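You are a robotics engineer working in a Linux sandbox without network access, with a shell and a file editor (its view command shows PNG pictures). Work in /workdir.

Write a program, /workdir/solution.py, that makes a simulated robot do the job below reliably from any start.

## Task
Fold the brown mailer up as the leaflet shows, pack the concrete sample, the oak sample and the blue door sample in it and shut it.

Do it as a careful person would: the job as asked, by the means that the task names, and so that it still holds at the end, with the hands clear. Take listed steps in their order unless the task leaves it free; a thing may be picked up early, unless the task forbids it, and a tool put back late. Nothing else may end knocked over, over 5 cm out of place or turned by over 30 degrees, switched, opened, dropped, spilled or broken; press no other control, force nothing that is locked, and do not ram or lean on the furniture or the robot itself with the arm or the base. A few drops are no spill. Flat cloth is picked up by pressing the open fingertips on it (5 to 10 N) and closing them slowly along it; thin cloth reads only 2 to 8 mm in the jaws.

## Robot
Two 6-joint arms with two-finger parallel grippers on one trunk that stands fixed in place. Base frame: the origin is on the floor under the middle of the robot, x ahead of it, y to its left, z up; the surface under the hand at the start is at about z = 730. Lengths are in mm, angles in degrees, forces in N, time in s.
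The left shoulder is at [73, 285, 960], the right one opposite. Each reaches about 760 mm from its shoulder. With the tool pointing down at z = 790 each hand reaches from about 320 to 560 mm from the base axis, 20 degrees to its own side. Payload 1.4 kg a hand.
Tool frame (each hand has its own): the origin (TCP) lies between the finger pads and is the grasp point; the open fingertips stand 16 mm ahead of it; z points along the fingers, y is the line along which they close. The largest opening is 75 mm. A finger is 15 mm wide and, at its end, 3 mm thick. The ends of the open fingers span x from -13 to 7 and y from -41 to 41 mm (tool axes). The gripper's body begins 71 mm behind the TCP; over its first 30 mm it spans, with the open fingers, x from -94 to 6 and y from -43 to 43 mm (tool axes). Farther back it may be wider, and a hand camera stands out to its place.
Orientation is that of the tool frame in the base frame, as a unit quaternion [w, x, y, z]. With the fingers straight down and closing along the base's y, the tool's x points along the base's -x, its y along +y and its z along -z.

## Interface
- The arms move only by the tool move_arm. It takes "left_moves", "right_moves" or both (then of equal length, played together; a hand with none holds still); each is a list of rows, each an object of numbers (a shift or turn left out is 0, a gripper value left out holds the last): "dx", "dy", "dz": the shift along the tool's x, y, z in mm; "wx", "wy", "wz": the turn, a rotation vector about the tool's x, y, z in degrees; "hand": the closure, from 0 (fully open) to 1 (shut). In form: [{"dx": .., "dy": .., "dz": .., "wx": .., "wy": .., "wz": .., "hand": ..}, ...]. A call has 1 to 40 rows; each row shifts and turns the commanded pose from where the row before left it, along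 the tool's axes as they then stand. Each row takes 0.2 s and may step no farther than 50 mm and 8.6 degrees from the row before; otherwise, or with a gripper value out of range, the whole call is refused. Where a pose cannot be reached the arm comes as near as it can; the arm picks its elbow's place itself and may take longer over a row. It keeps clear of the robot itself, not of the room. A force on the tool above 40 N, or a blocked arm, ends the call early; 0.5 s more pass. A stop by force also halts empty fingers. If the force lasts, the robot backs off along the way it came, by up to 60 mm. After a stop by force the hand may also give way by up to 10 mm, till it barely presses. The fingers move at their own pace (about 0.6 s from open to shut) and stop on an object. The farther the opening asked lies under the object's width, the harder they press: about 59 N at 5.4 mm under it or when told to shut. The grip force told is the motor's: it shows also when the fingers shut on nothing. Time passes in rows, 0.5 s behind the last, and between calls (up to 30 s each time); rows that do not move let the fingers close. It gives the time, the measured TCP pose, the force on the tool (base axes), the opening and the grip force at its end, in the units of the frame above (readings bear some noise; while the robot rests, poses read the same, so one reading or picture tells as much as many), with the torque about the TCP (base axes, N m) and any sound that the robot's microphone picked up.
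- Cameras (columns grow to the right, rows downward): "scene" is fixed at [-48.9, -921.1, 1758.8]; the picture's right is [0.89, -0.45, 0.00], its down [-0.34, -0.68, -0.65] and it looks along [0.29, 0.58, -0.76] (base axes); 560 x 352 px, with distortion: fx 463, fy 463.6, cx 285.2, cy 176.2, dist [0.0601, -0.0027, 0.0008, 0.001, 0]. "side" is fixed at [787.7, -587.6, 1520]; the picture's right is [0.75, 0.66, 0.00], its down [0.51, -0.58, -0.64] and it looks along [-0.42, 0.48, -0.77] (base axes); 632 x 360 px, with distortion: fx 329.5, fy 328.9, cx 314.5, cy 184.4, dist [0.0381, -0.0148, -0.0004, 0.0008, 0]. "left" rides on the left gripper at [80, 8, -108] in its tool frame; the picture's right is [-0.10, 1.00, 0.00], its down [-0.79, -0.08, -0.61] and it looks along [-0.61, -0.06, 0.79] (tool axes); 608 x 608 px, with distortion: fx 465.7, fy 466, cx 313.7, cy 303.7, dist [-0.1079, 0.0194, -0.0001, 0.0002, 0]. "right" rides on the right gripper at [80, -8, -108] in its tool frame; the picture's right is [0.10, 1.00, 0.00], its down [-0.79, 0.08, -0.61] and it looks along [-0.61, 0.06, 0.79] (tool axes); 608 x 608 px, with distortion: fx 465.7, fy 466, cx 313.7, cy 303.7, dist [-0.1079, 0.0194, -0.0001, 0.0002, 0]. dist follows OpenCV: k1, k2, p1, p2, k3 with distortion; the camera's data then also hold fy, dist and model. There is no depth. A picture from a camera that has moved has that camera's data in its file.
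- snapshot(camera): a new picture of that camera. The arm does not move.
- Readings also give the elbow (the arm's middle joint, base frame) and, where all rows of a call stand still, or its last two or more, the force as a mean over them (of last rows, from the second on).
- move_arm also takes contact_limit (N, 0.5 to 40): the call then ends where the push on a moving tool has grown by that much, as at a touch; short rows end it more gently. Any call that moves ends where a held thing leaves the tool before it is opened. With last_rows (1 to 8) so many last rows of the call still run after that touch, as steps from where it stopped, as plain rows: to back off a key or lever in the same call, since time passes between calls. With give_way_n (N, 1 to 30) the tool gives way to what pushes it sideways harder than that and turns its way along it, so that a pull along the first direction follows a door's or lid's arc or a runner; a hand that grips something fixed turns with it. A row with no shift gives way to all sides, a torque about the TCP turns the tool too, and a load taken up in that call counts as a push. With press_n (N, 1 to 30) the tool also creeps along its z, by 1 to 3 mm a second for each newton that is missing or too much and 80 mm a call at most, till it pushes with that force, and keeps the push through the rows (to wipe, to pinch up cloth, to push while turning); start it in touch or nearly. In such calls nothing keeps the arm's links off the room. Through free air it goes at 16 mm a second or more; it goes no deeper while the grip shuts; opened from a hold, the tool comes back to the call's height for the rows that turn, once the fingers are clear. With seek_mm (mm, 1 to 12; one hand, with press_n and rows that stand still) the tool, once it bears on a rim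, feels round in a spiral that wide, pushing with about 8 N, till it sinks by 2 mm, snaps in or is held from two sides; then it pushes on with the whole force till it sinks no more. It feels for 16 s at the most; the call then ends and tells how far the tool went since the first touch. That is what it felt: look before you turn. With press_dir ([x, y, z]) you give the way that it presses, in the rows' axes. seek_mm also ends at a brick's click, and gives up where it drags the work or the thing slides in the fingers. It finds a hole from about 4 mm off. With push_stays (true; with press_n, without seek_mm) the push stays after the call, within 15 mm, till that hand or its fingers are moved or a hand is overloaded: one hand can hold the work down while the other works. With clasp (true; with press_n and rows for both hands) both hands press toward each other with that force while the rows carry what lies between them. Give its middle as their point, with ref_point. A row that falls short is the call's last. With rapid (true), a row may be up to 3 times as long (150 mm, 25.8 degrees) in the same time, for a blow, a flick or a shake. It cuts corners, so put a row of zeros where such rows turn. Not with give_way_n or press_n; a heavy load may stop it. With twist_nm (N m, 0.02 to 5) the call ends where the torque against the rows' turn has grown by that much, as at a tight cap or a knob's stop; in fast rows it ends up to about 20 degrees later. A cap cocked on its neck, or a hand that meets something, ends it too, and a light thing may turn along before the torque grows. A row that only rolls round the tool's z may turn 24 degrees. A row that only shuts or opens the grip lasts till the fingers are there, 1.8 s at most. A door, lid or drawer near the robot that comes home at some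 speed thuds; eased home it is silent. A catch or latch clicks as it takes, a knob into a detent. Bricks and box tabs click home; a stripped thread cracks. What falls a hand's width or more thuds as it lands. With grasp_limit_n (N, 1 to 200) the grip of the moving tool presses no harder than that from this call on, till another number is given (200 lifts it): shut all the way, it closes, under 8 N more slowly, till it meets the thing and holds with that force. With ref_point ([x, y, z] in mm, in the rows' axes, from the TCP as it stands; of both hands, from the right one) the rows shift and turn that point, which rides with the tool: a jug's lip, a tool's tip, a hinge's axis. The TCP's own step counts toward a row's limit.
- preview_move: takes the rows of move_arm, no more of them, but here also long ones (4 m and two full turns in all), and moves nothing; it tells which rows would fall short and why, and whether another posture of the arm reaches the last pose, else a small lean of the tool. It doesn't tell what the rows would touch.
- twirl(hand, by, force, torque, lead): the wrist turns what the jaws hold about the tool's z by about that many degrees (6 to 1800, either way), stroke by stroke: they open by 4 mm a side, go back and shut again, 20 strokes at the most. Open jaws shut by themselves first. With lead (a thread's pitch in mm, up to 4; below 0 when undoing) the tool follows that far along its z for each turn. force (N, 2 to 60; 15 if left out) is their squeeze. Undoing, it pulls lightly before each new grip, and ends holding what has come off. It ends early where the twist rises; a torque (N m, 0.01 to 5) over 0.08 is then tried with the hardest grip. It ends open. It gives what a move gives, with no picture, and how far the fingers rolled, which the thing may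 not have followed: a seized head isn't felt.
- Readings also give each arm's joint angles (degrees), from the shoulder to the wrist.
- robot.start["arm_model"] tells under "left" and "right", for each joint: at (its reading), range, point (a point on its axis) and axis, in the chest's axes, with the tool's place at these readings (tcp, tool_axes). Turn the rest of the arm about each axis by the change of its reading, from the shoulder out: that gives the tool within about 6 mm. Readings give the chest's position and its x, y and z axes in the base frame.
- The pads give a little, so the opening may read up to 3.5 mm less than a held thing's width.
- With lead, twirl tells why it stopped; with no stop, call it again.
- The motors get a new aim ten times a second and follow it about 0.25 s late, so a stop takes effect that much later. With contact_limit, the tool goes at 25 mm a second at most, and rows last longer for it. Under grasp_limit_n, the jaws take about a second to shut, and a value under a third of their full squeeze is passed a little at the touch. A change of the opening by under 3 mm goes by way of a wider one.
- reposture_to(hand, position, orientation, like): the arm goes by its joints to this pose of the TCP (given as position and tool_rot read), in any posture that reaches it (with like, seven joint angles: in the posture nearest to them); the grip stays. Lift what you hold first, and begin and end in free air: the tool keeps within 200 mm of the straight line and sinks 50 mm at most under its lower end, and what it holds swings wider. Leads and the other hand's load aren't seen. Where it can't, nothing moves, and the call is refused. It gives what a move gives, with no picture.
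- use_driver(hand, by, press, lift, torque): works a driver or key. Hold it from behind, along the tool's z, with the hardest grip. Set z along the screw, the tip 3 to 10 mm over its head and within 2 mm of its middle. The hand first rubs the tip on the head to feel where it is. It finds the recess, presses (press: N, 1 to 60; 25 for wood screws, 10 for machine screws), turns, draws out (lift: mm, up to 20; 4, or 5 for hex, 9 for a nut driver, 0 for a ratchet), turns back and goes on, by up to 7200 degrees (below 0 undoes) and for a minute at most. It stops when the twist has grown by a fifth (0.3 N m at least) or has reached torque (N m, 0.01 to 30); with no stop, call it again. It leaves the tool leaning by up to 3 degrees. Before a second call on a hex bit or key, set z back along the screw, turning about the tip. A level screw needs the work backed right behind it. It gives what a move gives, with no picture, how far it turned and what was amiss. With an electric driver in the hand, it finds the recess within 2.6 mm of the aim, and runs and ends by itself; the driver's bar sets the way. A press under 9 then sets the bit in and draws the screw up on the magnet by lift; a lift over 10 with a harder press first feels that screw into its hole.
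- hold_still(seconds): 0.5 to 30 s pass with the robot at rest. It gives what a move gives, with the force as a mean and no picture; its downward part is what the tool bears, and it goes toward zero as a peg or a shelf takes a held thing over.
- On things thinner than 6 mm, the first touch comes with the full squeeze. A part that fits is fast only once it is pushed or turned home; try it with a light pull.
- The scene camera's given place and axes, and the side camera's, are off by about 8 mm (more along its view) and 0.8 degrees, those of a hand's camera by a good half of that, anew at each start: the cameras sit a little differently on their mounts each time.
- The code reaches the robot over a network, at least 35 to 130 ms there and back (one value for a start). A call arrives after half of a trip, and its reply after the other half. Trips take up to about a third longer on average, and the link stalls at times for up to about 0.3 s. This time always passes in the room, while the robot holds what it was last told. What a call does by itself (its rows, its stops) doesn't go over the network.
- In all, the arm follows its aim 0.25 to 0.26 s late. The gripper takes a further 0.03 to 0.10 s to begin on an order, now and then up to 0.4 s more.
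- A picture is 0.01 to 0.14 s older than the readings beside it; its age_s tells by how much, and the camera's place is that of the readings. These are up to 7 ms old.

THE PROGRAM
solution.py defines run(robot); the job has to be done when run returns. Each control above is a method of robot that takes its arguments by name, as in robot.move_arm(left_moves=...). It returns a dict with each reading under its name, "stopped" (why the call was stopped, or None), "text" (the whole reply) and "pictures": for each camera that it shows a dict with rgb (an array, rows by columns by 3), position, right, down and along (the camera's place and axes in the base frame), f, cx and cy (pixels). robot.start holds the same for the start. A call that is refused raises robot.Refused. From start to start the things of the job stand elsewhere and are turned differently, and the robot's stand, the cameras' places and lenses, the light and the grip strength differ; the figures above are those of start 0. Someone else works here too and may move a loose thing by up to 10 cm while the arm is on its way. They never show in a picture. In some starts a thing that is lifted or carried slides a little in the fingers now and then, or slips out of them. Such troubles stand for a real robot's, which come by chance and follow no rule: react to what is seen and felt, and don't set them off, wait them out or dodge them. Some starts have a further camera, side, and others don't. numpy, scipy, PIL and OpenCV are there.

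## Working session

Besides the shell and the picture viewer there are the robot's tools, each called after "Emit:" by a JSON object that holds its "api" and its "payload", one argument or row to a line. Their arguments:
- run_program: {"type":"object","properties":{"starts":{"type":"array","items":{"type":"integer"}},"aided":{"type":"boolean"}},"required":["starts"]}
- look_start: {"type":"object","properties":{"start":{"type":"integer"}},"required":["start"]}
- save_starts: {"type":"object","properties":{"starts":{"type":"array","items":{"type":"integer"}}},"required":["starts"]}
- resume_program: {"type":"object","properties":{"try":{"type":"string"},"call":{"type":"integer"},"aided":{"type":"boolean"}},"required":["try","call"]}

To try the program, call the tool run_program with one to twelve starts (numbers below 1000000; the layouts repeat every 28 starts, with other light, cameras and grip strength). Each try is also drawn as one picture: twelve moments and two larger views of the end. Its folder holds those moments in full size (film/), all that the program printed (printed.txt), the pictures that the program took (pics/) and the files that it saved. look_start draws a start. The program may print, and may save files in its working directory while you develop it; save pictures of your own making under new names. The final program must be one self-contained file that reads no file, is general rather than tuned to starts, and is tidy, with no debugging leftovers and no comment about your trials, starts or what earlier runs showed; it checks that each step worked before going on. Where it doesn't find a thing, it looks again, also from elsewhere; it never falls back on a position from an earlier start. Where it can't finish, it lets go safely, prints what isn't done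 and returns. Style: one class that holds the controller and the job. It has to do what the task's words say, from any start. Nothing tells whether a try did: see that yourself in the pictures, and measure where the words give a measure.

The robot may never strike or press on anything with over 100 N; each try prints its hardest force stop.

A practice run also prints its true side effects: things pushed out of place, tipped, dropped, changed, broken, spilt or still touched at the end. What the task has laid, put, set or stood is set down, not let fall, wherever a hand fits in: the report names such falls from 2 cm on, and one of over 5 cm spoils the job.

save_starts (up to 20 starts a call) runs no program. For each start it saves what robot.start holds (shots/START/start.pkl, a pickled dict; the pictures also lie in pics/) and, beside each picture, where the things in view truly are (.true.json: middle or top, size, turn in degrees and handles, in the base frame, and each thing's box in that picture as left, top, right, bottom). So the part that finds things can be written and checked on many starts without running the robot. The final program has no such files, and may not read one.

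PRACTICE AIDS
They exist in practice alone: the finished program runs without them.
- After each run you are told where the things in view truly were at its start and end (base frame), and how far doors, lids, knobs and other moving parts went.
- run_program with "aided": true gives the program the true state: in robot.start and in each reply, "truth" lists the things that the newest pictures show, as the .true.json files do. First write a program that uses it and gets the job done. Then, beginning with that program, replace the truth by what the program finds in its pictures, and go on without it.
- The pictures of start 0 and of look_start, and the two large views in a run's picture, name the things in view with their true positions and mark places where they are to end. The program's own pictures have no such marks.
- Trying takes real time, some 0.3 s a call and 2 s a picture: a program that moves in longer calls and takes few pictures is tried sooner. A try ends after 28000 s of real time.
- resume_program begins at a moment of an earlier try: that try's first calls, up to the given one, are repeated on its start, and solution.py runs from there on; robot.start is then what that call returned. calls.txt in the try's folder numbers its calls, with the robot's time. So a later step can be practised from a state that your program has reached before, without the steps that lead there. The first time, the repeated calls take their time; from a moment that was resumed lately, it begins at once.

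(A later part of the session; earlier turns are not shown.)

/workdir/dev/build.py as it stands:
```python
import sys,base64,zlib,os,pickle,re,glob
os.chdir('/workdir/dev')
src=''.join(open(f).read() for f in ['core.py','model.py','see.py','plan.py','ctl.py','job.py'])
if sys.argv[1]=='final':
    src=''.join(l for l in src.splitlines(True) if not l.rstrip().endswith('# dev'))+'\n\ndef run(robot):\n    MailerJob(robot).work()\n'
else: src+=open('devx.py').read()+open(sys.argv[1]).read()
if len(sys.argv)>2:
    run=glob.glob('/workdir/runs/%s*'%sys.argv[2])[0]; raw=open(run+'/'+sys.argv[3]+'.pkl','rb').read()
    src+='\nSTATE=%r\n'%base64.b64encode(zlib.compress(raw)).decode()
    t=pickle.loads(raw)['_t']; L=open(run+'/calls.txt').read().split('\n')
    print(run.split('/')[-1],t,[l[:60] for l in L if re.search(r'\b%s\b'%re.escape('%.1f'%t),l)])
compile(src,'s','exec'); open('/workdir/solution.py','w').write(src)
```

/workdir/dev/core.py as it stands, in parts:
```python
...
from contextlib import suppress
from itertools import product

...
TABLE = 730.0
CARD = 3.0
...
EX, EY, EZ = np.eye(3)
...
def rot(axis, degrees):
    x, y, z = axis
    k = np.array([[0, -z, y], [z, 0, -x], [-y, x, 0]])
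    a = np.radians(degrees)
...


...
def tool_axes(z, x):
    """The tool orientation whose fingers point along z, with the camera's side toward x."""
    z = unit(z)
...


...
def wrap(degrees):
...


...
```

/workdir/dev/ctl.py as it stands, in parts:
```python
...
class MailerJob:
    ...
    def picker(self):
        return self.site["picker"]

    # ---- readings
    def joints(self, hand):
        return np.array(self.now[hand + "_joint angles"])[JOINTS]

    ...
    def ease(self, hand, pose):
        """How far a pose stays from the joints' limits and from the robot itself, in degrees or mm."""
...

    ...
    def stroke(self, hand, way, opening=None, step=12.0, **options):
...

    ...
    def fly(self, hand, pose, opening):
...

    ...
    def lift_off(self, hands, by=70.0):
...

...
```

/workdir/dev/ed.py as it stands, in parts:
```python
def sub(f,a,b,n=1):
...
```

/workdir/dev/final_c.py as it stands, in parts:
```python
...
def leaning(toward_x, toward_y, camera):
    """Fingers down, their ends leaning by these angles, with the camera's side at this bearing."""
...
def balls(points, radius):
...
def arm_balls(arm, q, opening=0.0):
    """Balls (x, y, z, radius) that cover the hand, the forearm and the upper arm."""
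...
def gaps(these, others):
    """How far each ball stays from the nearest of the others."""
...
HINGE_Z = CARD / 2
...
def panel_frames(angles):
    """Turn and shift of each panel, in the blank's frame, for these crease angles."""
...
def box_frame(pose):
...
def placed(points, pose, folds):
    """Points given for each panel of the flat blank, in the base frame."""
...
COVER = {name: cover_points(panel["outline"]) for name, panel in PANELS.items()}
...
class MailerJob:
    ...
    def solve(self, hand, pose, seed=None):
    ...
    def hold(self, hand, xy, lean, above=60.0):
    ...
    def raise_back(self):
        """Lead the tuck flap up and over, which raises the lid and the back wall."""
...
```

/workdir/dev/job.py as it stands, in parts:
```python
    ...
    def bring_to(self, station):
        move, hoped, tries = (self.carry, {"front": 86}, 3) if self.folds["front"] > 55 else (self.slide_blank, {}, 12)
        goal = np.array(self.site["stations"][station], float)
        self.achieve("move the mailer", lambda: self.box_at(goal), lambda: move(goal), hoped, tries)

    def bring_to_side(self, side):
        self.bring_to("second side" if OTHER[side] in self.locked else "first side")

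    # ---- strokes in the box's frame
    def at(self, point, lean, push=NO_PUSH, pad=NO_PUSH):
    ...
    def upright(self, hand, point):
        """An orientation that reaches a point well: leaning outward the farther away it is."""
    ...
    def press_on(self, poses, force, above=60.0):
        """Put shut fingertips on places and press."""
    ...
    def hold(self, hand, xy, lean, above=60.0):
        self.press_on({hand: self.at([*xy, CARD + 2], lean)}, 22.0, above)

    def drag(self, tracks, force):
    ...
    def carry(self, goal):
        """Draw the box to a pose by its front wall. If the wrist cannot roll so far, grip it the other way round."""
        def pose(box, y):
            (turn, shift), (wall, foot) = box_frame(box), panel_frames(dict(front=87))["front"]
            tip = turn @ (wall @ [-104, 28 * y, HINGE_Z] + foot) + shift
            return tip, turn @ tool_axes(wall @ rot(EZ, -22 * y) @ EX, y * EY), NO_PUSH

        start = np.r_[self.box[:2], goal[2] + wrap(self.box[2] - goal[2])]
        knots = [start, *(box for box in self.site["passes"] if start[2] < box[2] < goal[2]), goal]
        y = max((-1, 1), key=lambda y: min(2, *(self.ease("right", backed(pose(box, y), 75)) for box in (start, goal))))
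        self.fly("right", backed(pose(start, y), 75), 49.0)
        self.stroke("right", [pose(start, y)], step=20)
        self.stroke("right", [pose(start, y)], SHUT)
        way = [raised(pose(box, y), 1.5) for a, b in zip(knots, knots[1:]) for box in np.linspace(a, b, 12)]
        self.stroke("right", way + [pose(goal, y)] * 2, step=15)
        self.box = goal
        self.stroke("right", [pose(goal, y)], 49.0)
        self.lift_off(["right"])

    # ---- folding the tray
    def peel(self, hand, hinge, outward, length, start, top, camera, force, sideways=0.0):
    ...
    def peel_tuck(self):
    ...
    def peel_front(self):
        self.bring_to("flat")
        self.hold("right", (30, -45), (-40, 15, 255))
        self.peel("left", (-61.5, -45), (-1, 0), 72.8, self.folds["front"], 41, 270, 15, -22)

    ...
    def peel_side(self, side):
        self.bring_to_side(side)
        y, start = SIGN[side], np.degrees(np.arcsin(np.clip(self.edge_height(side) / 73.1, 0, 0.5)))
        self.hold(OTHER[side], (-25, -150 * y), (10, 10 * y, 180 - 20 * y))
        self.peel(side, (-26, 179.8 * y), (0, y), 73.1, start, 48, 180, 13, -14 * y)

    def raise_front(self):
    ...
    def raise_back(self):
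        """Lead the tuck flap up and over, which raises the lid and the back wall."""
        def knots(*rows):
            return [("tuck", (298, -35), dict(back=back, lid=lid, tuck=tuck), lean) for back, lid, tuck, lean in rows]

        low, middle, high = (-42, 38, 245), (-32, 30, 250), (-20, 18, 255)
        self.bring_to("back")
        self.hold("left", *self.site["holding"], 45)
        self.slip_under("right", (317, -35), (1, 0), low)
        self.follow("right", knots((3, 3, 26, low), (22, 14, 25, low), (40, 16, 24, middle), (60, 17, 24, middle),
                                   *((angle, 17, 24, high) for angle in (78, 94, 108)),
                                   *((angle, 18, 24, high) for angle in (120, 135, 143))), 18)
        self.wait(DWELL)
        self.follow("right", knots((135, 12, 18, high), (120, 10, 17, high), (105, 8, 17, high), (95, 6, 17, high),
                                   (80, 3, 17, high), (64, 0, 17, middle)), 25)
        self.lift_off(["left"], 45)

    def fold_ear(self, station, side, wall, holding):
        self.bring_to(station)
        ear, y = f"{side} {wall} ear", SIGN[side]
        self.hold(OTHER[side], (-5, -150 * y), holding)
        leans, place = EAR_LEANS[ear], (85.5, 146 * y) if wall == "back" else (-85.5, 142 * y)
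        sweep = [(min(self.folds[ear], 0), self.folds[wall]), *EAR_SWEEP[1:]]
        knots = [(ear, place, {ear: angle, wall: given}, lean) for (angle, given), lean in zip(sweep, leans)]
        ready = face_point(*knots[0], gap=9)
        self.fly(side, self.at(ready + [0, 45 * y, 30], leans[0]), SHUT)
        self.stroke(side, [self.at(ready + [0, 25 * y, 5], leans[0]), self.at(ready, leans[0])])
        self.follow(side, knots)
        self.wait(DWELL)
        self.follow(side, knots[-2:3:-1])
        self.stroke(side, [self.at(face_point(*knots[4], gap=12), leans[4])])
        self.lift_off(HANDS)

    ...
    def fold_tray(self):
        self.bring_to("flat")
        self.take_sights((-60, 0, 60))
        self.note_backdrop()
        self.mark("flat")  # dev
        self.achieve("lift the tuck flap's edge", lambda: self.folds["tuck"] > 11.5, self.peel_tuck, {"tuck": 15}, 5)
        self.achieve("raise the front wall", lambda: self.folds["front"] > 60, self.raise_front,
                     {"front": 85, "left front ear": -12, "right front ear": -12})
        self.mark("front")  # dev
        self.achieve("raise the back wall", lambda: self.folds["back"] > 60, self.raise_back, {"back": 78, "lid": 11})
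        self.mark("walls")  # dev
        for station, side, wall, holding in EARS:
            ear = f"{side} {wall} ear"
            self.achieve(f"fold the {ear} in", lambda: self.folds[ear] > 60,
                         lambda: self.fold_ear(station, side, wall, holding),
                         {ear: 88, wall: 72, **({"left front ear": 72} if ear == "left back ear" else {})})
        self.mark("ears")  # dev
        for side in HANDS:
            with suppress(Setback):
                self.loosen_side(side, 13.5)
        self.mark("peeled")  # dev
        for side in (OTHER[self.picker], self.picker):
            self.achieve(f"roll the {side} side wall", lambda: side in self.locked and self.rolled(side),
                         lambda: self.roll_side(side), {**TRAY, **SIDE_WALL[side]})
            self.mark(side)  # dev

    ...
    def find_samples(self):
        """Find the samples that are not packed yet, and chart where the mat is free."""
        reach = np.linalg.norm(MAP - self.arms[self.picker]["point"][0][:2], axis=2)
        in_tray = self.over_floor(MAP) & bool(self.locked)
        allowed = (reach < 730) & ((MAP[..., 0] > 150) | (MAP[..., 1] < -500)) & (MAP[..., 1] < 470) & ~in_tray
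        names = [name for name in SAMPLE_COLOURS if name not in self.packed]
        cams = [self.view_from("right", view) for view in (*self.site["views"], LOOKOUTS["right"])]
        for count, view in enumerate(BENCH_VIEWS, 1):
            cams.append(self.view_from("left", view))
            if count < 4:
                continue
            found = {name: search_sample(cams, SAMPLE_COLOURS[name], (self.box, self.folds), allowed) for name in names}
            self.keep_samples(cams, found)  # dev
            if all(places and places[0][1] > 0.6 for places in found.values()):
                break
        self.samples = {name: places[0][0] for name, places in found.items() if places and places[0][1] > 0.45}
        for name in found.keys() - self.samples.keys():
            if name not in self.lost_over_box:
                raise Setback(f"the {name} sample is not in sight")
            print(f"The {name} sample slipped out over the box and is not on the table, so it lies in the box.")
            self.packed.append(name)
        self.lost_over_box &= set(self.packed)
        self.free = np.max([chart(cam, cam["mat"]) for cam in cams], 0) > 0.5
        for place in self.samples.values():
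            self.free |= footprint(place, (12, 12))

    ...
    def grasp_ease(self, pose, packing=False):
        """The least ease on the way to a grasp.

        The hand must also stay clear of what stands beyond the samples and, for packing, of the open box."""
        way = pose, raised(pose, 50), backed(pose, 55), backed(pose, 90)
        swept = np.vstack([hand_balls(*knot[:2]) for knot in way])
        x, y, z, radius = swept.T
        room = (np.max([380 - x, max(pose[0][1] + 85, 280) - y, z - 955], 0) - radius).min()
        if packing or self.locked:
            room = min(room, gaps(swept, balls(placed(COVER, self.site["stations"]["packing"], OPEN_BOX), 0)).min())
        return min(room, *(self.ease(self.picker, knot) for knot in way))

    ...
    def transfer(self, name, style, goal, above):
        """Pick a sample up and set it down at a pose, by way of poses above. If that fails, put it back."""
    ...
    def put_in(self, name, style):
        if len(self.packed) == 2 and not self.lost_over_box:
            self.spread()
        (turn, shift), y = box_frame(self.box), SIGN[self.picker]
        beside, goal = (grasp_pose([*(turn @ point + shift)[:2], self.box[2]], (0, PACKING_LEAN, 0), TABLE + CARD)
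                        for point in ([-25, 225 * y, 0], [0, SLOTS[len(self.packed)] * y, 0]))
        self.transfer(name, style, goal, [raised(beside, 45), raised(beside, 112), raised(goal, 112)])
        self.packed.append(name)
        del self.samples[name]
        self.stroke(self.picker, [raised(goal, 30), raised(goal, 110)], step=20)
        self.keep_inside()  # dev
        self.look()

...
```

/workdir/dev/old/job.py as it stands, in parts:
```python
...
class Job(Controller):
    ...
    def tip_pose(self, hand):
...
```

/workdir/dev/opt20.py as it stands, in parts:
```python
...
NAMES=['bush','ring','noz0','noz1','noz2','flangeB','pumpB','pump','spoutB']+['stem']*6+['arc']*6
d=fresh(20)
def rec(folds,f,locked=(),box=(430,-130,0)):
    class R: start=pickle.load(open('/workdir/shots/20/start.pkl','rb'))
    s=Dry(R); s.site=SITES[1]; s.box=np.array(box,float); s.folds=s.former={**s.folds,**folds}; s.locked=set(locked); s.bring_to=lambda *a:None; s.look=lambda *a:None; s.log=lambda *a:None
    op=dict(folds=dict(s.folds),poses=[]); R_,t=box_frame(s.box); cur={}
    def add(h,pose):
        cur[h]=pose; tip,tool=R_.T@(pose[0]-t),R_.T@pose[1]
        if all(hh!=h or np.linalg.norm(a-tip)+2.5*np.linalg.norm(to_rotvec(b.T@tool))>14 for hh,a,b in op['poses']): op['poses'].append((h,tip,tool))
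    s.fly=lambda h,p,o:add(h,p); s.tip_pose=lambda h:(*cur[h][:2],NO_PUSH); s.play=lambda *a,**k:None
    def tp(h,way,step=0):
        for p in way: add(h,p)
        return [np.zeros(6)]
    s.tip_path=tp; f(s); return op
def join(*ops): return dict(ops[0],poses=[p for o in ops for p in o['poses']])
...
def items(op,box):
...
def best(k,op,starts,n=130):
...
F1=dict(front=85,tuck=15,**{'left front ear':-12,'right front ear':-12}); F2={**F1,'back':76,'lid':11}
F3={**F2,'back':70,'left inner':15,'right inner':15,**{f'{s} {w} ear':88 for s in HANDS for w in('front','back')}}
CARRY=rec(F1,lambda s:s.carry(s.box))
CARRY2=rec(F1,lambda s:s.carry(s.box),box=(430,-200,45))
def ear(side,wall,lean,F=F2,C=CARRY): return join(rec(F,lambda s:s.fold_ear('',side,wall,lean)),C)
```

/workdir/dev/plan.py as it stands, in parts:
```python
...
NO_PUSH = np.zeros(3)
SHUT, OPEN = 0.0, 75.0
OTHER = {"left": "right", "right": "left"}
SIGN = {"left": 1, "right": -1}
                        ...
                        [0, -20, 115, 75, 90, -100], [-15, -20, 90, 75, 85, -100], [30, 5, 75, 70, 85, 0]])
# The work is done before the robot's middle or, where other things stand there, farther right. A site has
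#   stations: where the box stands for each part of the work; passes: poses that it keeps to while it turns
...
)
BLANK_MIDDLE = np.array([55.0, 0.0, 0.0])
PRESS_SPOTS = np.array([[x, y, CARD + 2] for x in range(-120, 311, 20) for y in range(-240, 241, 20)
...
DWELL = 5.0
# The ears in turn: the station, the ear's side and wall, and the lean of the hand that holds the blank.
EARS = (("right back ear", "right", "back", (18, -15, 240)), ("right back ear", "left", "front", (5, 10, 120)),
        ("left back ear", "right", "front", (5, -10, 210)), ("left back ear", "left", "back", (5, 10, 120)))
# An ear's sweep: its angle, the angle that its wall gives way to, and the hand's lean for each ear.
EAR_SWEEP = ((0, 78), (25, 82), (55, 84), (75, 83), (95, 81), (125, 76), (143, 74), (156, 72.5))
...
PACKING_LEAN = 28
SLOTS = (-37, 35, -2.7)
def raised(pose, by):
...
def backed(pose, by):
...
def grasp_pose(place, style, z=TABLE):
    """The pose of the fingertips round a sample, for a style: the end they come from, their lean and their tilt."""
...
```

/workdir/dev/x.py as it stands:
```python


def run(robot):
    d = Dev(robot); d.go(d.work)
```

```bash
cd /workdir/dev && cat > c.py <<'E'
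exec(open('opt20.py').read())
op=rec(F1,lambda s:s.raise_back()); RP=[p for p in op['poses'] if p[0]=='right']
FS=[dict(F1,back=b,lid=17,tuck=24) for b in (0,60,100,120,143)]
def ev(x,site=1):
    box=x[:3]; xy=x[3:5]; lean=x[5:8]; R,t=box_frame(box); tool=leaning(*lean); tip=np.array([*xy,5])
    LP=[('left',tip,tool),('left',tip-45*tool[:,2],tool)]
    it=[(a,b) for a,b,_ in items(dict(folds=F1,poses=LP+RP[::2]+CARRY['poses']),box) if site or not any(n in b for n in NAMES)]
    L=np.vstack(arm_balls(d.arms['left'],d.solve('left',(R@tip+t,R@tool))[0]))
    it.append((min(gaps(L,np.vstack(arm_balls(d.arms['right'],d.solve('right',(R@a+t,R@b))[0]))).min() for h,a,b in RP)/1.5,'arms'))
    it.append((min(gaps(L[2:],balls(c[c[:,2]>745],0)).min() for f in FS for c in [placed(COVER,box,f)])/1.5,'card'))
    it.append(((L[2:,2]-L[2:,3]-730).min()+8,'table'))
    return sorted(it)
print(ev(np.array([410,-65,-70,-30,215,53,10,255.]),0)[:5])
rng=np.random.default_rng(int(ARGS[0]))
for x in ([465,-150,-100,20,-235,55,8,180],[465,-150,-100,-30,-235,45,20,200])[int(ARGS[0]):][:1]:
    x=np.array(x,float); v=ev(x)
    for i in range(500):
        y=np.round(x+rng.normal(0,1,8)*[15,15,4,20,8,6,6,15]*rng.choice([.3,.7,1.5])); y[3]=np.clip(y[3],-40,40); y[4]=np.clip(y[4],-235,-200); w=ev(y)
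        if w[0][0]>v[0][0]: x,v=y,w
    print(x,*['%s=%.0f'%(b,a) for a,b in v[:6]])
E
(python c.py 0 > s0.txt 2>&1 &  python c.py 1 > s1.txt 2>&1; wait); cat s0.txt s1.txt
```

```text
[(np.float64(4.879830924960601), 'r[333 -35  48]board'), (np.float64(7.439983095892973), 'r[305 -35   4]board'), (np.float64(10.275195561994224), 'table'), (np.float64(11.004567367774579), 'card'), (np.float64(23.83082987256963), 'r[-154  -35   84]own')]
[ 483. -136. -105.    5. -220.   -2.    0.  177.] table=13 l[   7 -220   50]own=13 card=13 l[   5 -220    5]own=13 r[333 -35  48]own=16 r[-154  -35   84]arc=17
[(np.float64(4.879830924960601), 'r[333 -35  48]board'), (np.float64(7.439983095892973), 'r[305 -35   4]board'), (np.float64(10.275195561994224), 'table'), (np.float64(11.004567367774579), 'card'), (np.float64(23.83082987256963), 'r[-154  -35   84]own')]
[ 485. -136. -101.  -23. -232.   -8.    1.  197.] table=13 card=14 l[ -17 -233   50]own=20 r[-154  -35   84]arc=20 l[ -23 -232    5]own=21 arms=24
```

```bash
cd /workdir/dev && cat ed.py && python - <<'E'
exec(open('ed.py').read())
s=open('plan.py').read()
a=s.index('# The work is done before'); b=s.index('BLANK_MIDDLE =')
s=s[:a]+'''# The ears in turn: their side and wall, and the lean of the hand that holds the blank meanwhile.
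EARS = (("right", "back", (18, -15, 240)), ("left", "front", (5, 10, 120)),
        ("right", "front", (5, -10, 210)), ("left", "back", (5, 10, 120)))
STATIONS = ("flat", "back wall", *(f"{side} {wall} ear" for side, wall, _ in EARS), "side edges", "first side",
            "second side", "packing")
# The work is done before the robot's middle or, where other things stand there, farther right. A site has
#   boxes: the box's pose at each station; passes: poses that it keeps to while it turns to the left
#   swept: the circles that the card sweeps; bounds: bearings and distances beyond which the hands travel high
#   holding: where and how the left hand holds the blank while the back wall rises
#   picker: the hand that moves the samples; views: further postures from which the right camera scans the bench
#   parking: the x and y of places to set samples aside, and those x that leave room for each other
#   handy: where the picker can grasp a sample however it is turned; beside: where it lifts one over the box's wall.
SITES = (
    dict(boxes=((392, -90, -97), (410, -65, -70), *[(440, -100, -29)] * 2, *[(440, -100, 27)] * 2,
                *[(430, -130, 0)] * 3, (385, -40, 0)),
         passes=(), swept=(((440, -100), 275), ((385, -145), 286)), bounds=((0, 640), (90, 250)),
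         holding=((-30, 215), (53, 10, 255)), picker="left", views=(),
         parking=(range(264, 660, 12), range(-100, 240, 10), (360, 456, 552)), handy=(410, 140), beside=(-25, 225)),
    dict(boxes=((402, -177, -98), (485, -136, -101), (345, -205, -19), (353, -262, -24), (380, -180, 14),
                (493, -197, 45), (349, -173, -1), (421, -165, 16), (443, -159, -13), (357, -60, -14)),
         passes=((390, -275, -60), (360, -265, -30)), swept=(((385, -230), 275), ((400, -150), 320), ((350, -380), 230)),
         bounds=((0, 560), (45, 430), (-45, 715)), holding=((-23, -232), (-8, 0, 197)), picker="right",
         views=np.array([[-75.0, 0, 85, 75, 75, 0], [-100, -10, 100, 75, 90, 0]]),
         parking=(range(-60, 200, 12), range(-760, -640, 10), (-48, 60, 168)), handy=(420, -160), beside=(50, -255)),
)
'''+s[b:]
a=s.index('# The ears in turn: the station'); b=s.index("# An ear's sweep")
s=s[:a]+s[b:]
open('plan.py','w').write(s)
sub('ctl.py','''        return self.site["picker"]
''','''        return self.site["picker"]

    def station(self, name):
        return np.array(self.site["boxes"][STATIONS.index(name)], float)
''')
sub('job.py','goal = np.array(self.site["stations"][station], float)','goal = self.station(station)')
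sub('job.py','(self.carry, {"front": 86}, 3)','(self.carry, {"front": 86}, 4)')
sub('job.py','''    def bring_to_side(self, side):
        self.bring_to("second side" if OTHER[side] in self.locked else "first side")

''','')
sub('job.py','''        self.bring_to_side(side)
        y, start''','''        self.bring_to("side edges")
        y, start''')
sub('job.py','''        self.bring_to_side(side)
        y, holder, clicks = SIGN[side], OTHER[side], self.clicks
''','''        self.bring_to("second side" if OTHER[side] in self.locked else "first side")
        y, holder, clicks = SIGN[side], OTHER[side], self.clicks
''')
sub('job.py','self.site["stations"]["packing"]','self.station("packing")')
sub('job.py','''    def fold_ear(self, station, side, wall, holding):
        self.bring_to(station)
        ear, y = f"{side} {wall} ear", SIGN[side]
''','''    def fold_ear(self, side, wall, holding):
        ear, y = f"{side} {wall} ear", SIGN[side]
        self.bring_to(ear)
''')
sub('job.py','for station, side, wall, holding in EARS','for side, wall, holding in EARS')
sub('job.py','self.fold_ear(station, side','self.fold_ear(side')
s=open('job.py').read()
a=s.index('        """Draw the box to a pose by its front wall.'); b=s.index('    # ---- folding the tray')
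s=s[:a]+'''        """Draw the box toward a pose by its front wall, gripped the way round in which the wrist rolls the farthest."""
        def pose(box, y):
            (turn, shift), (wall, foot) = box_frame(box), panel_frames(dict(front=87))["front"]
            tip = turn @ (wall @ [-104, 28 * y, HINGE_Z] + foot) + shift
            return tip, turn @ tool_axes(wall @ rot(EZ, -22 * y) @ EX, y * EY), NO_PUSH

        def reach(y):
            return len(list(takewhile(lambda box: self.ease("right", backed(pose(box, y), 75)) > 2, boxes)))

        start = np.r_[self.box[:2], goal[2] + wrap(self.box[2] - goal[2])]
        knots = [start, *(box for box in self.site["passes"] if start[2] < box[2] < goal[2]), goal]
        boxes = [box for a, b in zip(knots, knots[1:]) for box in np.linspace(a, b, 12)]
        y = max((-1, 1), key=reach)
        boxes = boxes[:reach(y) or None]
        self.fly("right", backed(pose(start, y), 75), 49.0)
        self.stroke("right", [pose(start, y)], step=20)
        self.stroke("right", [pose(start, y)], SHUT)
        self.stroke("right", [raised(pose(box, y), 1.5) for box in boxes] + [pose(boxes[-1], y)] * 2, step=15)
        self.box = boxes[-1]
        self.stroke("right", [pose(self.box, y)], 49.0)
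        self.lift_off(["right"])

'''+s[b:]
a=s.index('        beside, goal = (grasp_pose'); b=s.index('        self.packed.append(name)\n        del')
s=s[:a]+'''        low, high, goal = (grasp_pose([*(turn @ [*xy, 0] + shift)[:2], self.box[2]], (0, PACKING_LEAN, 0), TABLE + CARD)
                           for xy in (self.site["beside"], (-25, 225 * y), (0, SLOTS[len(self.packed)] * y)))
        self.transfer(name, style, goal, [raised(low, 45), raised(high, 112), raised(goal, 112)])
'''+s[b:]
open('job.py','w').write(s)
sub('core.py','from itertools import product','from itertools import product, takewhile')
sub('opt20.py',"s.fold_ear('',side","s.fold_ear(side")
E
(python dry20.py > s0.txt 2>&1 & python dry.py 25 > s1.txt 2>&1; wait); cat s0.txt s1.txt
```

```text
def sub(f,a,b,n=1):
    s=open(f).read(); assert s.count(a)>=1,(f,a); open(f,'w').write(s.replace(a,b) if n==0 else s.replace(a,b,n))
def cut(f,a,b,new=''):
    s=open(f).read(); i=s.index(a); j=s.index(b,i); open(f,'w').write(s[:i]+new+s[j:])
start 20
aside blue [ 409. -147.  151.] 56 (180, 28, 0) [ 168. -680. -254.] aside concrete [272.   1. -26.] 15 (180, 14, 0) [  60. -700. -270.] aside oak [385. -35. -54.] 11 (0, 28, 0) [ -48. -650. -107.] s27/27* s14/17 s5/5    lift the front wall's edge MISS left [378. -88. 763.] 6.1 [ 58.  82.  18.  82. 121.  50.]
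   lift the front wall's edge MISS left [378. -90. 765.] 12.2 [ 59.  82.  18.  82. 123.  51.]
Traceback (most recent call last):
  File "/workdir/dev/dry20.py", line 46, in <module>
    sys.argv=['','20']; exec(src[src.index('for k in map'):])
                        ~~~~^^^^^^^^^^^^^^^^^^^^^^^^^^^^^^^^^
  File "<string>", line 5, in <module>
  File "<string>", line 1931, in work
  File "<string>", line 1492, in fold_tray
  File "<string>", line 1144, in achieve
  File "<string>", line 1359, in raise_back
  File "<string>", line 1166, in bring_to
  File "<string>", line 761, in station
ValueError: tuple.index(x): x not in tuple
start 25
aside blue [454.  40.  11.] 56 (0, 28, 0) [456. 210. -13.] aside oak [318.  38. -32.] 30 (0, 14, 0) [552. 190. -13.] s3/21 s19/19 s17/17 Traceback (most recent call last):
  File "/workdir/dev/dry.py", line 32, in <module>
    t0=time.time(); print('start',k); d.work(); print(round(d.rows/5),'s sim',round(time.time()-t0),'s cpu')
                                      ~~~~~~^^
  File "<string>", line 1931, in work
  File "<string>", line 1492, in fold_tray
  File "<string>", line 1144, in achieve
  File "<string>", line 1359, in raise_back
  File "<string>", line 1166, in bring_to
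  File "<string>", line 761, in station
ValueError: tuple.index(x): x not in tuple
```

```bash
cd /workdir/dev && sed -i 's/self.bring_to("back")/self.bring_to("back wall")/' job.py && cat > c.py <<'E'
exec(open('opt20.py').read())
F0={'tuck':15,'front':14}
ops={'tuck':rec({},lambda s:s.peel_tuck()),'pf':rec({},lambda s:s.peel_front()),'rf':rec(F0,lambda s:s.raise_front())}
for k,o in ops.items():
    for x in ((402,-177,-98),(384,-180,-99),(392,-90,-97)): print(k,x,*['%s=%.0f'%(b,a) for a,b,_ in sorted(items(o,x),key=lambda i:i[0])[:4]])
best('flat',join(*ops.values(),CARRY),[(402,-177,-98),(384,-160,-105),(400,-150,-120)])
E
(python dry20.py > s0.txt 2>&1 & (python dry.py 25; python c.py) > s1.txt 2>&1; wait); cat s0.txt s1.txt
```

```text
start 20
aside blue [ 409. -147.  151.] 56 (180, 28, 0) [ 168. -680. -254.] aside concrete [272.   1. -26.] 15 (180, 14, 0) [  60. -700. -270.] aside oak [385. -35. -54.] 11 (0, 28, 0) [ -48. -650. -107.] s27/27* s14/17 s5/5    lift the front wall's edge MISS left [378. -88. 763.] 6.1 [ 58.  82.  18.  82. 121.  50.]
   lift the front wall's edge MISS left [378. -90. 765.] 12.2 [ 59.  82.  18.  82. 123.  51.]
   move the mailer MISS fly right [ 599. -318.  794.] 63.3 [-6. 76. 18. 86. 80. 11.]
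While I tried to fold the left back ear in: a place is out of reach
The mailer is folded, packed and shut.
1059 s sim 15 s cpu
 prepare>park>watch_from joint=4r3
 prepare>ts>watch_from joint=4r3
 survey>fs>watch_from joint=4r3
 set_aside>close_look>fly own=13r
 look>park>watch_from joint=4r3
move the mailer drag>press_on>fly joint=6r3
move the mailer look>park>watch_from joint=4r3
move the mailer fold_tray>ts>watch_from joint=5r3
move the mailer ts>park>watch_from joint=4r3
lift the tuck flap's edge peel_tuck>peel>fly joint=7r3
lift the tuck flap's edge look>park>watch_from joint=4r3
lift the front wall's edge peel_front>peel>braced arms=22 joint=1l2
lift the front wall's edge look>park>watch_from joint=4r3
lift the front wall's edge raise_front>slip_under obs=11lring
move the mailer carry>carry>fly joint=4r3
move the mailer carry>carry>lift_off joint=6r5
move the mailer hold>press_on>fly joint=4r3
sweep to [ 345. -205.  -19.] obs=5noz1
move the mailer fold_ear>fly joint=4r3
move the mailer fold_ear>follow joint=6r2
sweep to [ 353. -262.  -24.] obs=7noz0
lift the right side's edge peel_side>peel>braced own=13r
lift the right side's edge look>park>watch_from joint=4r3
sweep to [ 421. -165.   16.] obs=10bush
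move the mailer roll_side>tip_lid_back>fly arms=25 joint=5l3
move the mailer roll_side>slip_under>fly joint=7r3
move the mailer roll_side>slip_under obs=9lbush
move the mailer roll_side>steer>glide obs=13lbush
move the mailer roll_side>let_go>lift_off own=11l
sweep to [357. -60. -14.] obs=19noz2
move the mailer pack>fs>watch_from joint=4r3
move the mailer grasp>close_look>fly own=13r joint=7r3
move the mailer put_in>transfer own=-22r
move the mailer put_in>spread>fly joint=6r3
fold the left wing in fold_wing>grip_tuck>fly joint=7r3
fold the left wing in fold_wing>fly joint=5l3
fold the left wing in fold_wing obs=19lstem
fold the left wing in fold_wing>follow arms=21
fold the left wing in look>park>watch_from joint=4r3
fold the right wing in fold_wing>fly joint=6r3
fold the right wing in fold_wing>follow arms=20
fold the right wing in look>park>watch_from joint=4r3
bring the lid down look>park>watch_from joint=4r3
start 25
aside blue [454.  40.  11.] 56 (0, 28, 0) [456. 210. -13.] aside oak [318.  38. -32.] 30 (0, 14, 0) [552. 190. -13.] s3/21 s19/19 s17/17 The mailer is folded, packed and shut.
778 s sim 10 s cpu
The finger slipped off a flap's edge.
The finger slipped off a flap's edge.
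tuck (402, -177, -98) card noz2=14 r[287  32  12]board=25 card board=30 r[284  32  13]board=31
tuck (384, -180, -99) card noz2=18 r[287  32  12]board=32 card board=37 r[284  32  13]board=38
tuck (392, -90, -97) card noz0=-3 l[-16  -3  12]noz0=40 l[-47 -16  49]own=42 r[292  32  56]j3=43
pf (402, -177, -98) card noz2=14 r[ 68 -57  50]own=16 r[ 36 -47  13]own=23 l[-95 -38  24]stretch=28
pf (384, -180, -99) r[ 68 -57  50]own=6 r[ 36 -47  13]own=13 card noz2=18 l[-95 -38  24]own=21
pf (392, -90, -97) card noz0=-3 r[ 68 -57  50]own=12 r[ 36 -47  13]own=18 l[-95 -38  24]own=24
rf (402, -177, -98) l[-120  -45    3]noz0=14 card noz2=15 r[ 68 -57  50]own=16 l[-146  -45   10]ring=17
rf (384, -180, -99) r[ 68 -57  50]own=6 r[ 36 -47  13]own=13 l[-146  -45   10]ring=17 card noz2=20
rf (392, -90, -97) l[-120  -45    3]bush=-5 card noz2=-5 l[-146  -45   10]bush=0 l[-116  -45   26]bush=11
flat [ 400. -196.  -97.] 16 | r[ 68 -57  50]own=16 r[ 68 -57  50]own=16 r[287  32  12]board=17 l[-146  -45   10]noz0=20
flat [ 393. -188.  -93.] 16 | r[ 68 -57  50]own=16 r[ 68 -57  50]own=16 r[287  32  12]board=16 card noz2=17
flat [ 401. -188.  -97.] 16 | r[ 68 -57  50]own=16 r[ 68 -57  50]own=16 l[-120  -45    3]noz0=18 card noz2=18
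```

```bash
cd /workdir/dev && python - <<'E'
exec(open('ed.py').read())
sub('opt20.py',"s.tip_path=tp;","s.tip_at=lambda h,q:s.tip_pose(h); s.tip_path=tp;")
sub('job.py','''        self.press_on({hand: self.at([*xy, CARD + 2], lean)}, 22.0, above)
''','''        pose = self.at([*xy, CARD + 2], lean)
        if self.solve(hand, pose)[1] > 3:
            pose = pose[0], self.upright(hand, pose[0])
        self.press_on({hand: pose}, 22.0, above)
''')
E
cat > c.py <<'E'
exec(open('opt20.py').read())
F0={'tuck':15,'front':14}
if ARGS==['0']:
    ops={'tuck':rec({},lambda s:s.peel_tuck()),'pf':rec({},lambda s:s.peel_front()),'rf':rec(F0,lambda s:s.raise_front())}
    best('flat',join(*ops.values(),CARRY),[(402,-177,-98),(384,-160,-105),(400,-150,-120),(400,-190,-75)])
    d.site=SITES[1]; d.box=d.station('packing'); R,t=box_frame(d.box)
    for xy,z in(((50,-255),45),((90,-255),45),((-25,-225),112),((0,-225),112),((0,-120),112),((0,37),112),((0,-35),112),((0,-35),60),((0,-35),0)):
        print(xy,z,d.ease('right',raised(grasp_pose([*(R@[*xy,0]+t)[:2],d.box[2]],(0,28,0),733),z)))
else:
    F={**F3,'left inner':0,'right inner':0}
    L,Rr=rec(F,lambda s:s.peel_side('left')),rec(F,lambda s:s.peel_side('right'))
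    best('edges',join(L,Rr,CARRY),[(349,-173,-1),(420,-165,16)])
    best('edgeL',join(L,CARRY),[(349,-173,-1),(420,-165,16)])
    best('edgeR',join(Rr,CARRY),[(349,-173,-1),(420,-165,16)])
E
(python c.py 0 > s0.txt 2>&1 &  python c.py 1 > s1.txt 2>&1; wait); cat s0.txt s1.txt
```

```text
flat [ 347. -126.  -99.] 2 | l[-146  -45   10]bush=2 l[-82 -36  35]own=2 l[-87 -36  31]own=2 l[-91 -37  26]own=3
flat [ 340. -117. -104.] 1 | l[-146  -45   10]bush=1 l[-28  22  58]j3=1 l[-82 -36  35]own=1 l[-87 -36  31]own=2
flat [ 344. -108. -105.] 1 | l[-146  -45   10]bush=1 card noz2=1 r[ 30 -45  15]j5=1 r[ 30 -45  15]j5=1
flat [ 375. -118.  -84.] -2 | card noz1=-2 l[-146  -45   10]bush=2 l[-120  -45    3]bush=3 l[-102  -40   15]own=3
(50, -255) 45 24.38143437818937
(90, -255) 45 36.00353382024767
(-25, -225) 112 24.29060767657332
(0, -225) 112 27.98474015335325
(0, -120) 112 41.4093778195101
(0, 37) 112 47.789804303373266
(0, -35) 112 54.91494343387961
(0, -35) 60 29.547956257245225
(0, -35) 0 29.091012941036954
edges [ 349. -172.    0.] 11 | l[-17 197  38]j3=11 card bush=12 l[-20 221  14]own=12 r[ -20 -221   14]own=12
edges [ 350. -173.   -0.] 10 | l[-17 197  38]j3=10 card bush=13 l[-20 221  14]own=13 r[ -20 -221   14]own=13
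edgeL [ 349. -173.   -1.] 11 | l[-17 197  38]j3=11 card ring=12 r[ -27 -152   15]own=14 l[-20 221  14]own=14
edgeL [ 350. -173.   -0.] 10 | l[-17 197  38]j3=10 card bush=13 l[-20 221  14]own=13 l[-19 214  14]own=13
edgeR [ 364. -234.    1.] 22 | l[-27 152  15]own=22 r[-67 -56 113]j5=22 card ring=22 r[ -19 -214   14]own=22
edgeR [ 381. -195.   10.] 19 | r[-67 -56 113]j5=19 l[-27 152  15]own=20 card ring=20 l[-35 160  63]own=23
```

```bash
cd /workdir/dev && cat > c.py <<'E'
exec(open('opt20.py').read())
F0={'tuck':15,'front':14}
ops={'tuck':rec({},lambda s:s.peel_tuck()),'pf':rec({},lambda s:s.peel_front())}
best('flat',join(*ops.values()),[[(375,-140,-98),(384,-160,-105)],[(400,-130,-120),(380,-150,-80)]][int(ARGS[0])])
E
(python c.py 0 > s0.txt 2>&1 &  python c.py 1 > s1.txt 2>&1; wait); cat s0.txt s1.txt
```

```text
flat [ 350. -131.  -97.] 2 | card noz2=2 l[-91 -37  26]own=3 l[-87 -36  31]own=3 l[-94 -38  20]own=3
flat [ 347. -123. -100.] 2 | card noz2=2 l[-28  22  58]j3=2 l[-82 -36  35]own=3 l[-87 -36  31]own=3
flat [ 364. -136.  -87.] 0 | card noz1=0 l[-102  -40   15]own=1 l[-82 -36  35]j3=1 l[-107  -40   58]own=1
flat [ 356. -139.  -93.] 1 | card noz2=1 l[-96 -39  14]own=2 l[-102  -40   15]own=2 l[-28  22  58]stretch=2
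```

```bash
cd /workdir/dev && cat > c.py <<'E'
exec(open('opt20.py').read())
F0={'tuck':15,'front':14}
pf=rec({},lambda s:s.peel_front()); rf=rec(F0,lambda s:s.raise_front())
if ARGS==['0']: best('pf',pf,[(430,-150,-130),(420,-170,-115),(450,-170,-145)])
else: best('pf+rf',join(pf,rf,CARRY),[(430,-150,-130),(420,-170,-115),(450,-170,-145)])
E
(python c.py 0 > s0.txt 2>&1 &  python c.py 1 > s1.txt 2>&1; wait); cat s0.txt s1.txt
```

```text
pf [ 375. -156. -104.] 13 | card noz2=13 l[-82 -36  35]j3=14 r[ 30 -45  15]j5=14 r[ 30 -45  65]j5=14
pf [ 369. -158. -104.] 14 | l[-82 -36  35]j3=14 r[ 30 -45  15]j5=14 r[ 30 -45  65]j5=14 card noz2=15
pf [ 359. -163. -105.] 12 | l[-82 -36  35]own=12 l[-87 -36  31]own=12 r[ 30 -45  15]j5=13 r[ 30 -45  65]j5=13
pf+rf [ 365. -157. -104.] 14 | r[ 30 -45  15]j5=14 r[ 30 -45  15]j5=14 r[ 30 -45  65]j5=14 r[ 30 -45  65]j5=14
pf+rf [ 362. -168. -107.] 12 | r[ 30 -45  15]j5=12 r[ 30 -45  15]j5=12 r[ 30 -45  65]j5=12 r[ 30 -45  65]j5=12
pf+rf [ 359. -181. -111.] 10 | r[ 30 -45  15]j5=10 r[ 30 -45  15]j5=10 r[ 30 -45  65]j5=10 r[ 30 -45  65]j5=10
```

```bash
cd /workdir/dev && sed -i 's/s.tip_at=lambda h,q:s.tip_pose(h);/s.tip_at=lambda h,q:s.tip_pose(h); s.upright=None; s.hold=lambda h,xy,l,above=60.0:s.press_on({h:s.at([*xy,5],l)},22.0,above);/' opt20.py && cat > c.py <<'E'
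exec(open('opt20.py').read())
F0={'tuck':15,'front':14}
pf=rec({},lambda s:s.peel_front()); rf=rec(F0,lambda s:s.raise_front()); tk=rec({},lambda s:s.peel_tuck())
nohold=lambda o:dict(o,poses=[p for p in o['poses'] if p[0]=='left'])
if ARGS==['0']:
    best('all',join(pf,rf,tk,CARRY),[(369,-158,-104),(420,-170,-115)])
    F={**F3,'left inner':0,'right inner':0}
    L,Rr=rec(F,lambda s:s.peel_side('left')),rec(F,lambda s:s.peel_side('right'))
    best('edges',join(L,Rr,CARRY),[(349,-173,-1)])
else:
    best('nohold',join(nohold(pf),nohold(rf),tk,CARRY),[(369,-158,-104)])
    for xy,l in(((30,-45),(-40,5,255)),((30,-30),(-40,15,255)),((30,-45),(-35,0,240))):
        best(str((xy,l)),join(nohold(pf),nohold(rf),tk,CARRY,rec({},lambda s:s.hold('right',xy,l))),[(369,-158,-104)])
E
(python c.py 0 > s0.txt 2>&1 &  python c.py 1 > s1.txt 2>&1; wait); cat s0.txt s1.txt
```

```text
all [ 393. -157. -105.] 6 | r[ 68 -57  50]own=6 r[ 68 -57  50]own=6 l[-120  -45    3]noz0=7 l[-146  -45   10]bush=8
all [ 385. -153. -100.] 6 | r[ 68 -57  50]own=6 r[ 68 -57  50]own=6 card noz2=7 l[-82 -36  35]j3=7
edges [ 349. -172.    0.] 11 | l[-17 197  38]j3=11 card bush=12 l[-20 221  14]own=12 r[ -20 -221   14]own=12
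nohold [ 369. -158. -104.] 14 | l[-146  -45   10]bush=14 l[-82 -36  35]j3=14 card noz2=15 l[-120  -45    3]ring=15
((30, -45), (-40, 5, 255)) [ 373. -157. -102.] 11 | l[-82 -36  35]j3=11 r[ 68 -49  51]own=12 card noz2=12 l[-146  -45   10]bush=14
((30, -30), (-40, 15, 255)) [ 385. -162. -106.] 8 | l[-120  -45    3]noz0=8 r[ 68 -42  50]own=8 l[-82 -36  35]stretch=9 l[-146  -45   10]bush=12
((30, -45), (-35, 0, 240)) [ 369. -158. -104.] 14 | l[-146  -45   10]bush=14 l[-82 -36  35]j3=14 card noz2=15 l[-120  -45    3]ring=15
```

```bash
cd /workdir/dev && sed -i 's/(30, -45), (-40, 15, 255)/(30, -45), (-40, 5, 255)/' job.py && sed -i 's/(402, -177, -98), (485/(373, -157, -102), (485/; s/beside=(50, -255)/beside=(130, -255)/' plan.py && sed -i 's/worst(key,.joint.,j.min()+12/worst(key,"joint",j.min()+17/' dry20.py && python dry20.py
```

```text
start 20
aside blue [ 409. -147.  151.] 56 (180, 28, 0) [ 168. -680. -254.] aside concrete [272.   1. -26.] 15 (180, 14, 0) [  60. -700. -270.] aside oak [385. -35. -54.] 11 (0, 28, 0) [ -48. -650. -107.] s26/26* s15/15 The mailer is folded, packed and shut.
1076 s sim 15 s cpu
 set_aside>close_look>fly own=13r
move the mailer fold_tray>ts>watch_from own=8r
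lift the front wall's edge peel_front>peel>braced arms=17
lift the front wall's edge raise_front>slip_under obs=3lring
sweep to [ 345. -205.  -19.] obs=5noz1
move the mailer fold_ear obs=8lring
move the mailer fold_ear>follow obs=9lring
sweep to [ 353. -262.  -24.] obs=7noz0
lift the right side's edge peel_side>peel>braced own=13r
sweep to [ 421. -165.   16.] obs=10bush
move the mailer roll_side>tip_lid_back>fly arms=25
move the mailer roll_side>slip_under obs=9lbush
move the mailer roll_side>steer>glide obs=13lbush
move the mailer roll_side>let_go>lift_off own=11l
sweep to [357. -60. -14.] obs=19noz2
move the mailer grasp>close_look>fly own=13r
move the mailer put_in>transfer own=8r
fold the left wing in fold_wing obs=19lstem
fold the left wing in fold_wing>follow arms=21
fold the right wing in fold_wing>follow arms=20
```

```bash
cd /workdir/dev && python build.py x.py
```

```text
(no output)
```

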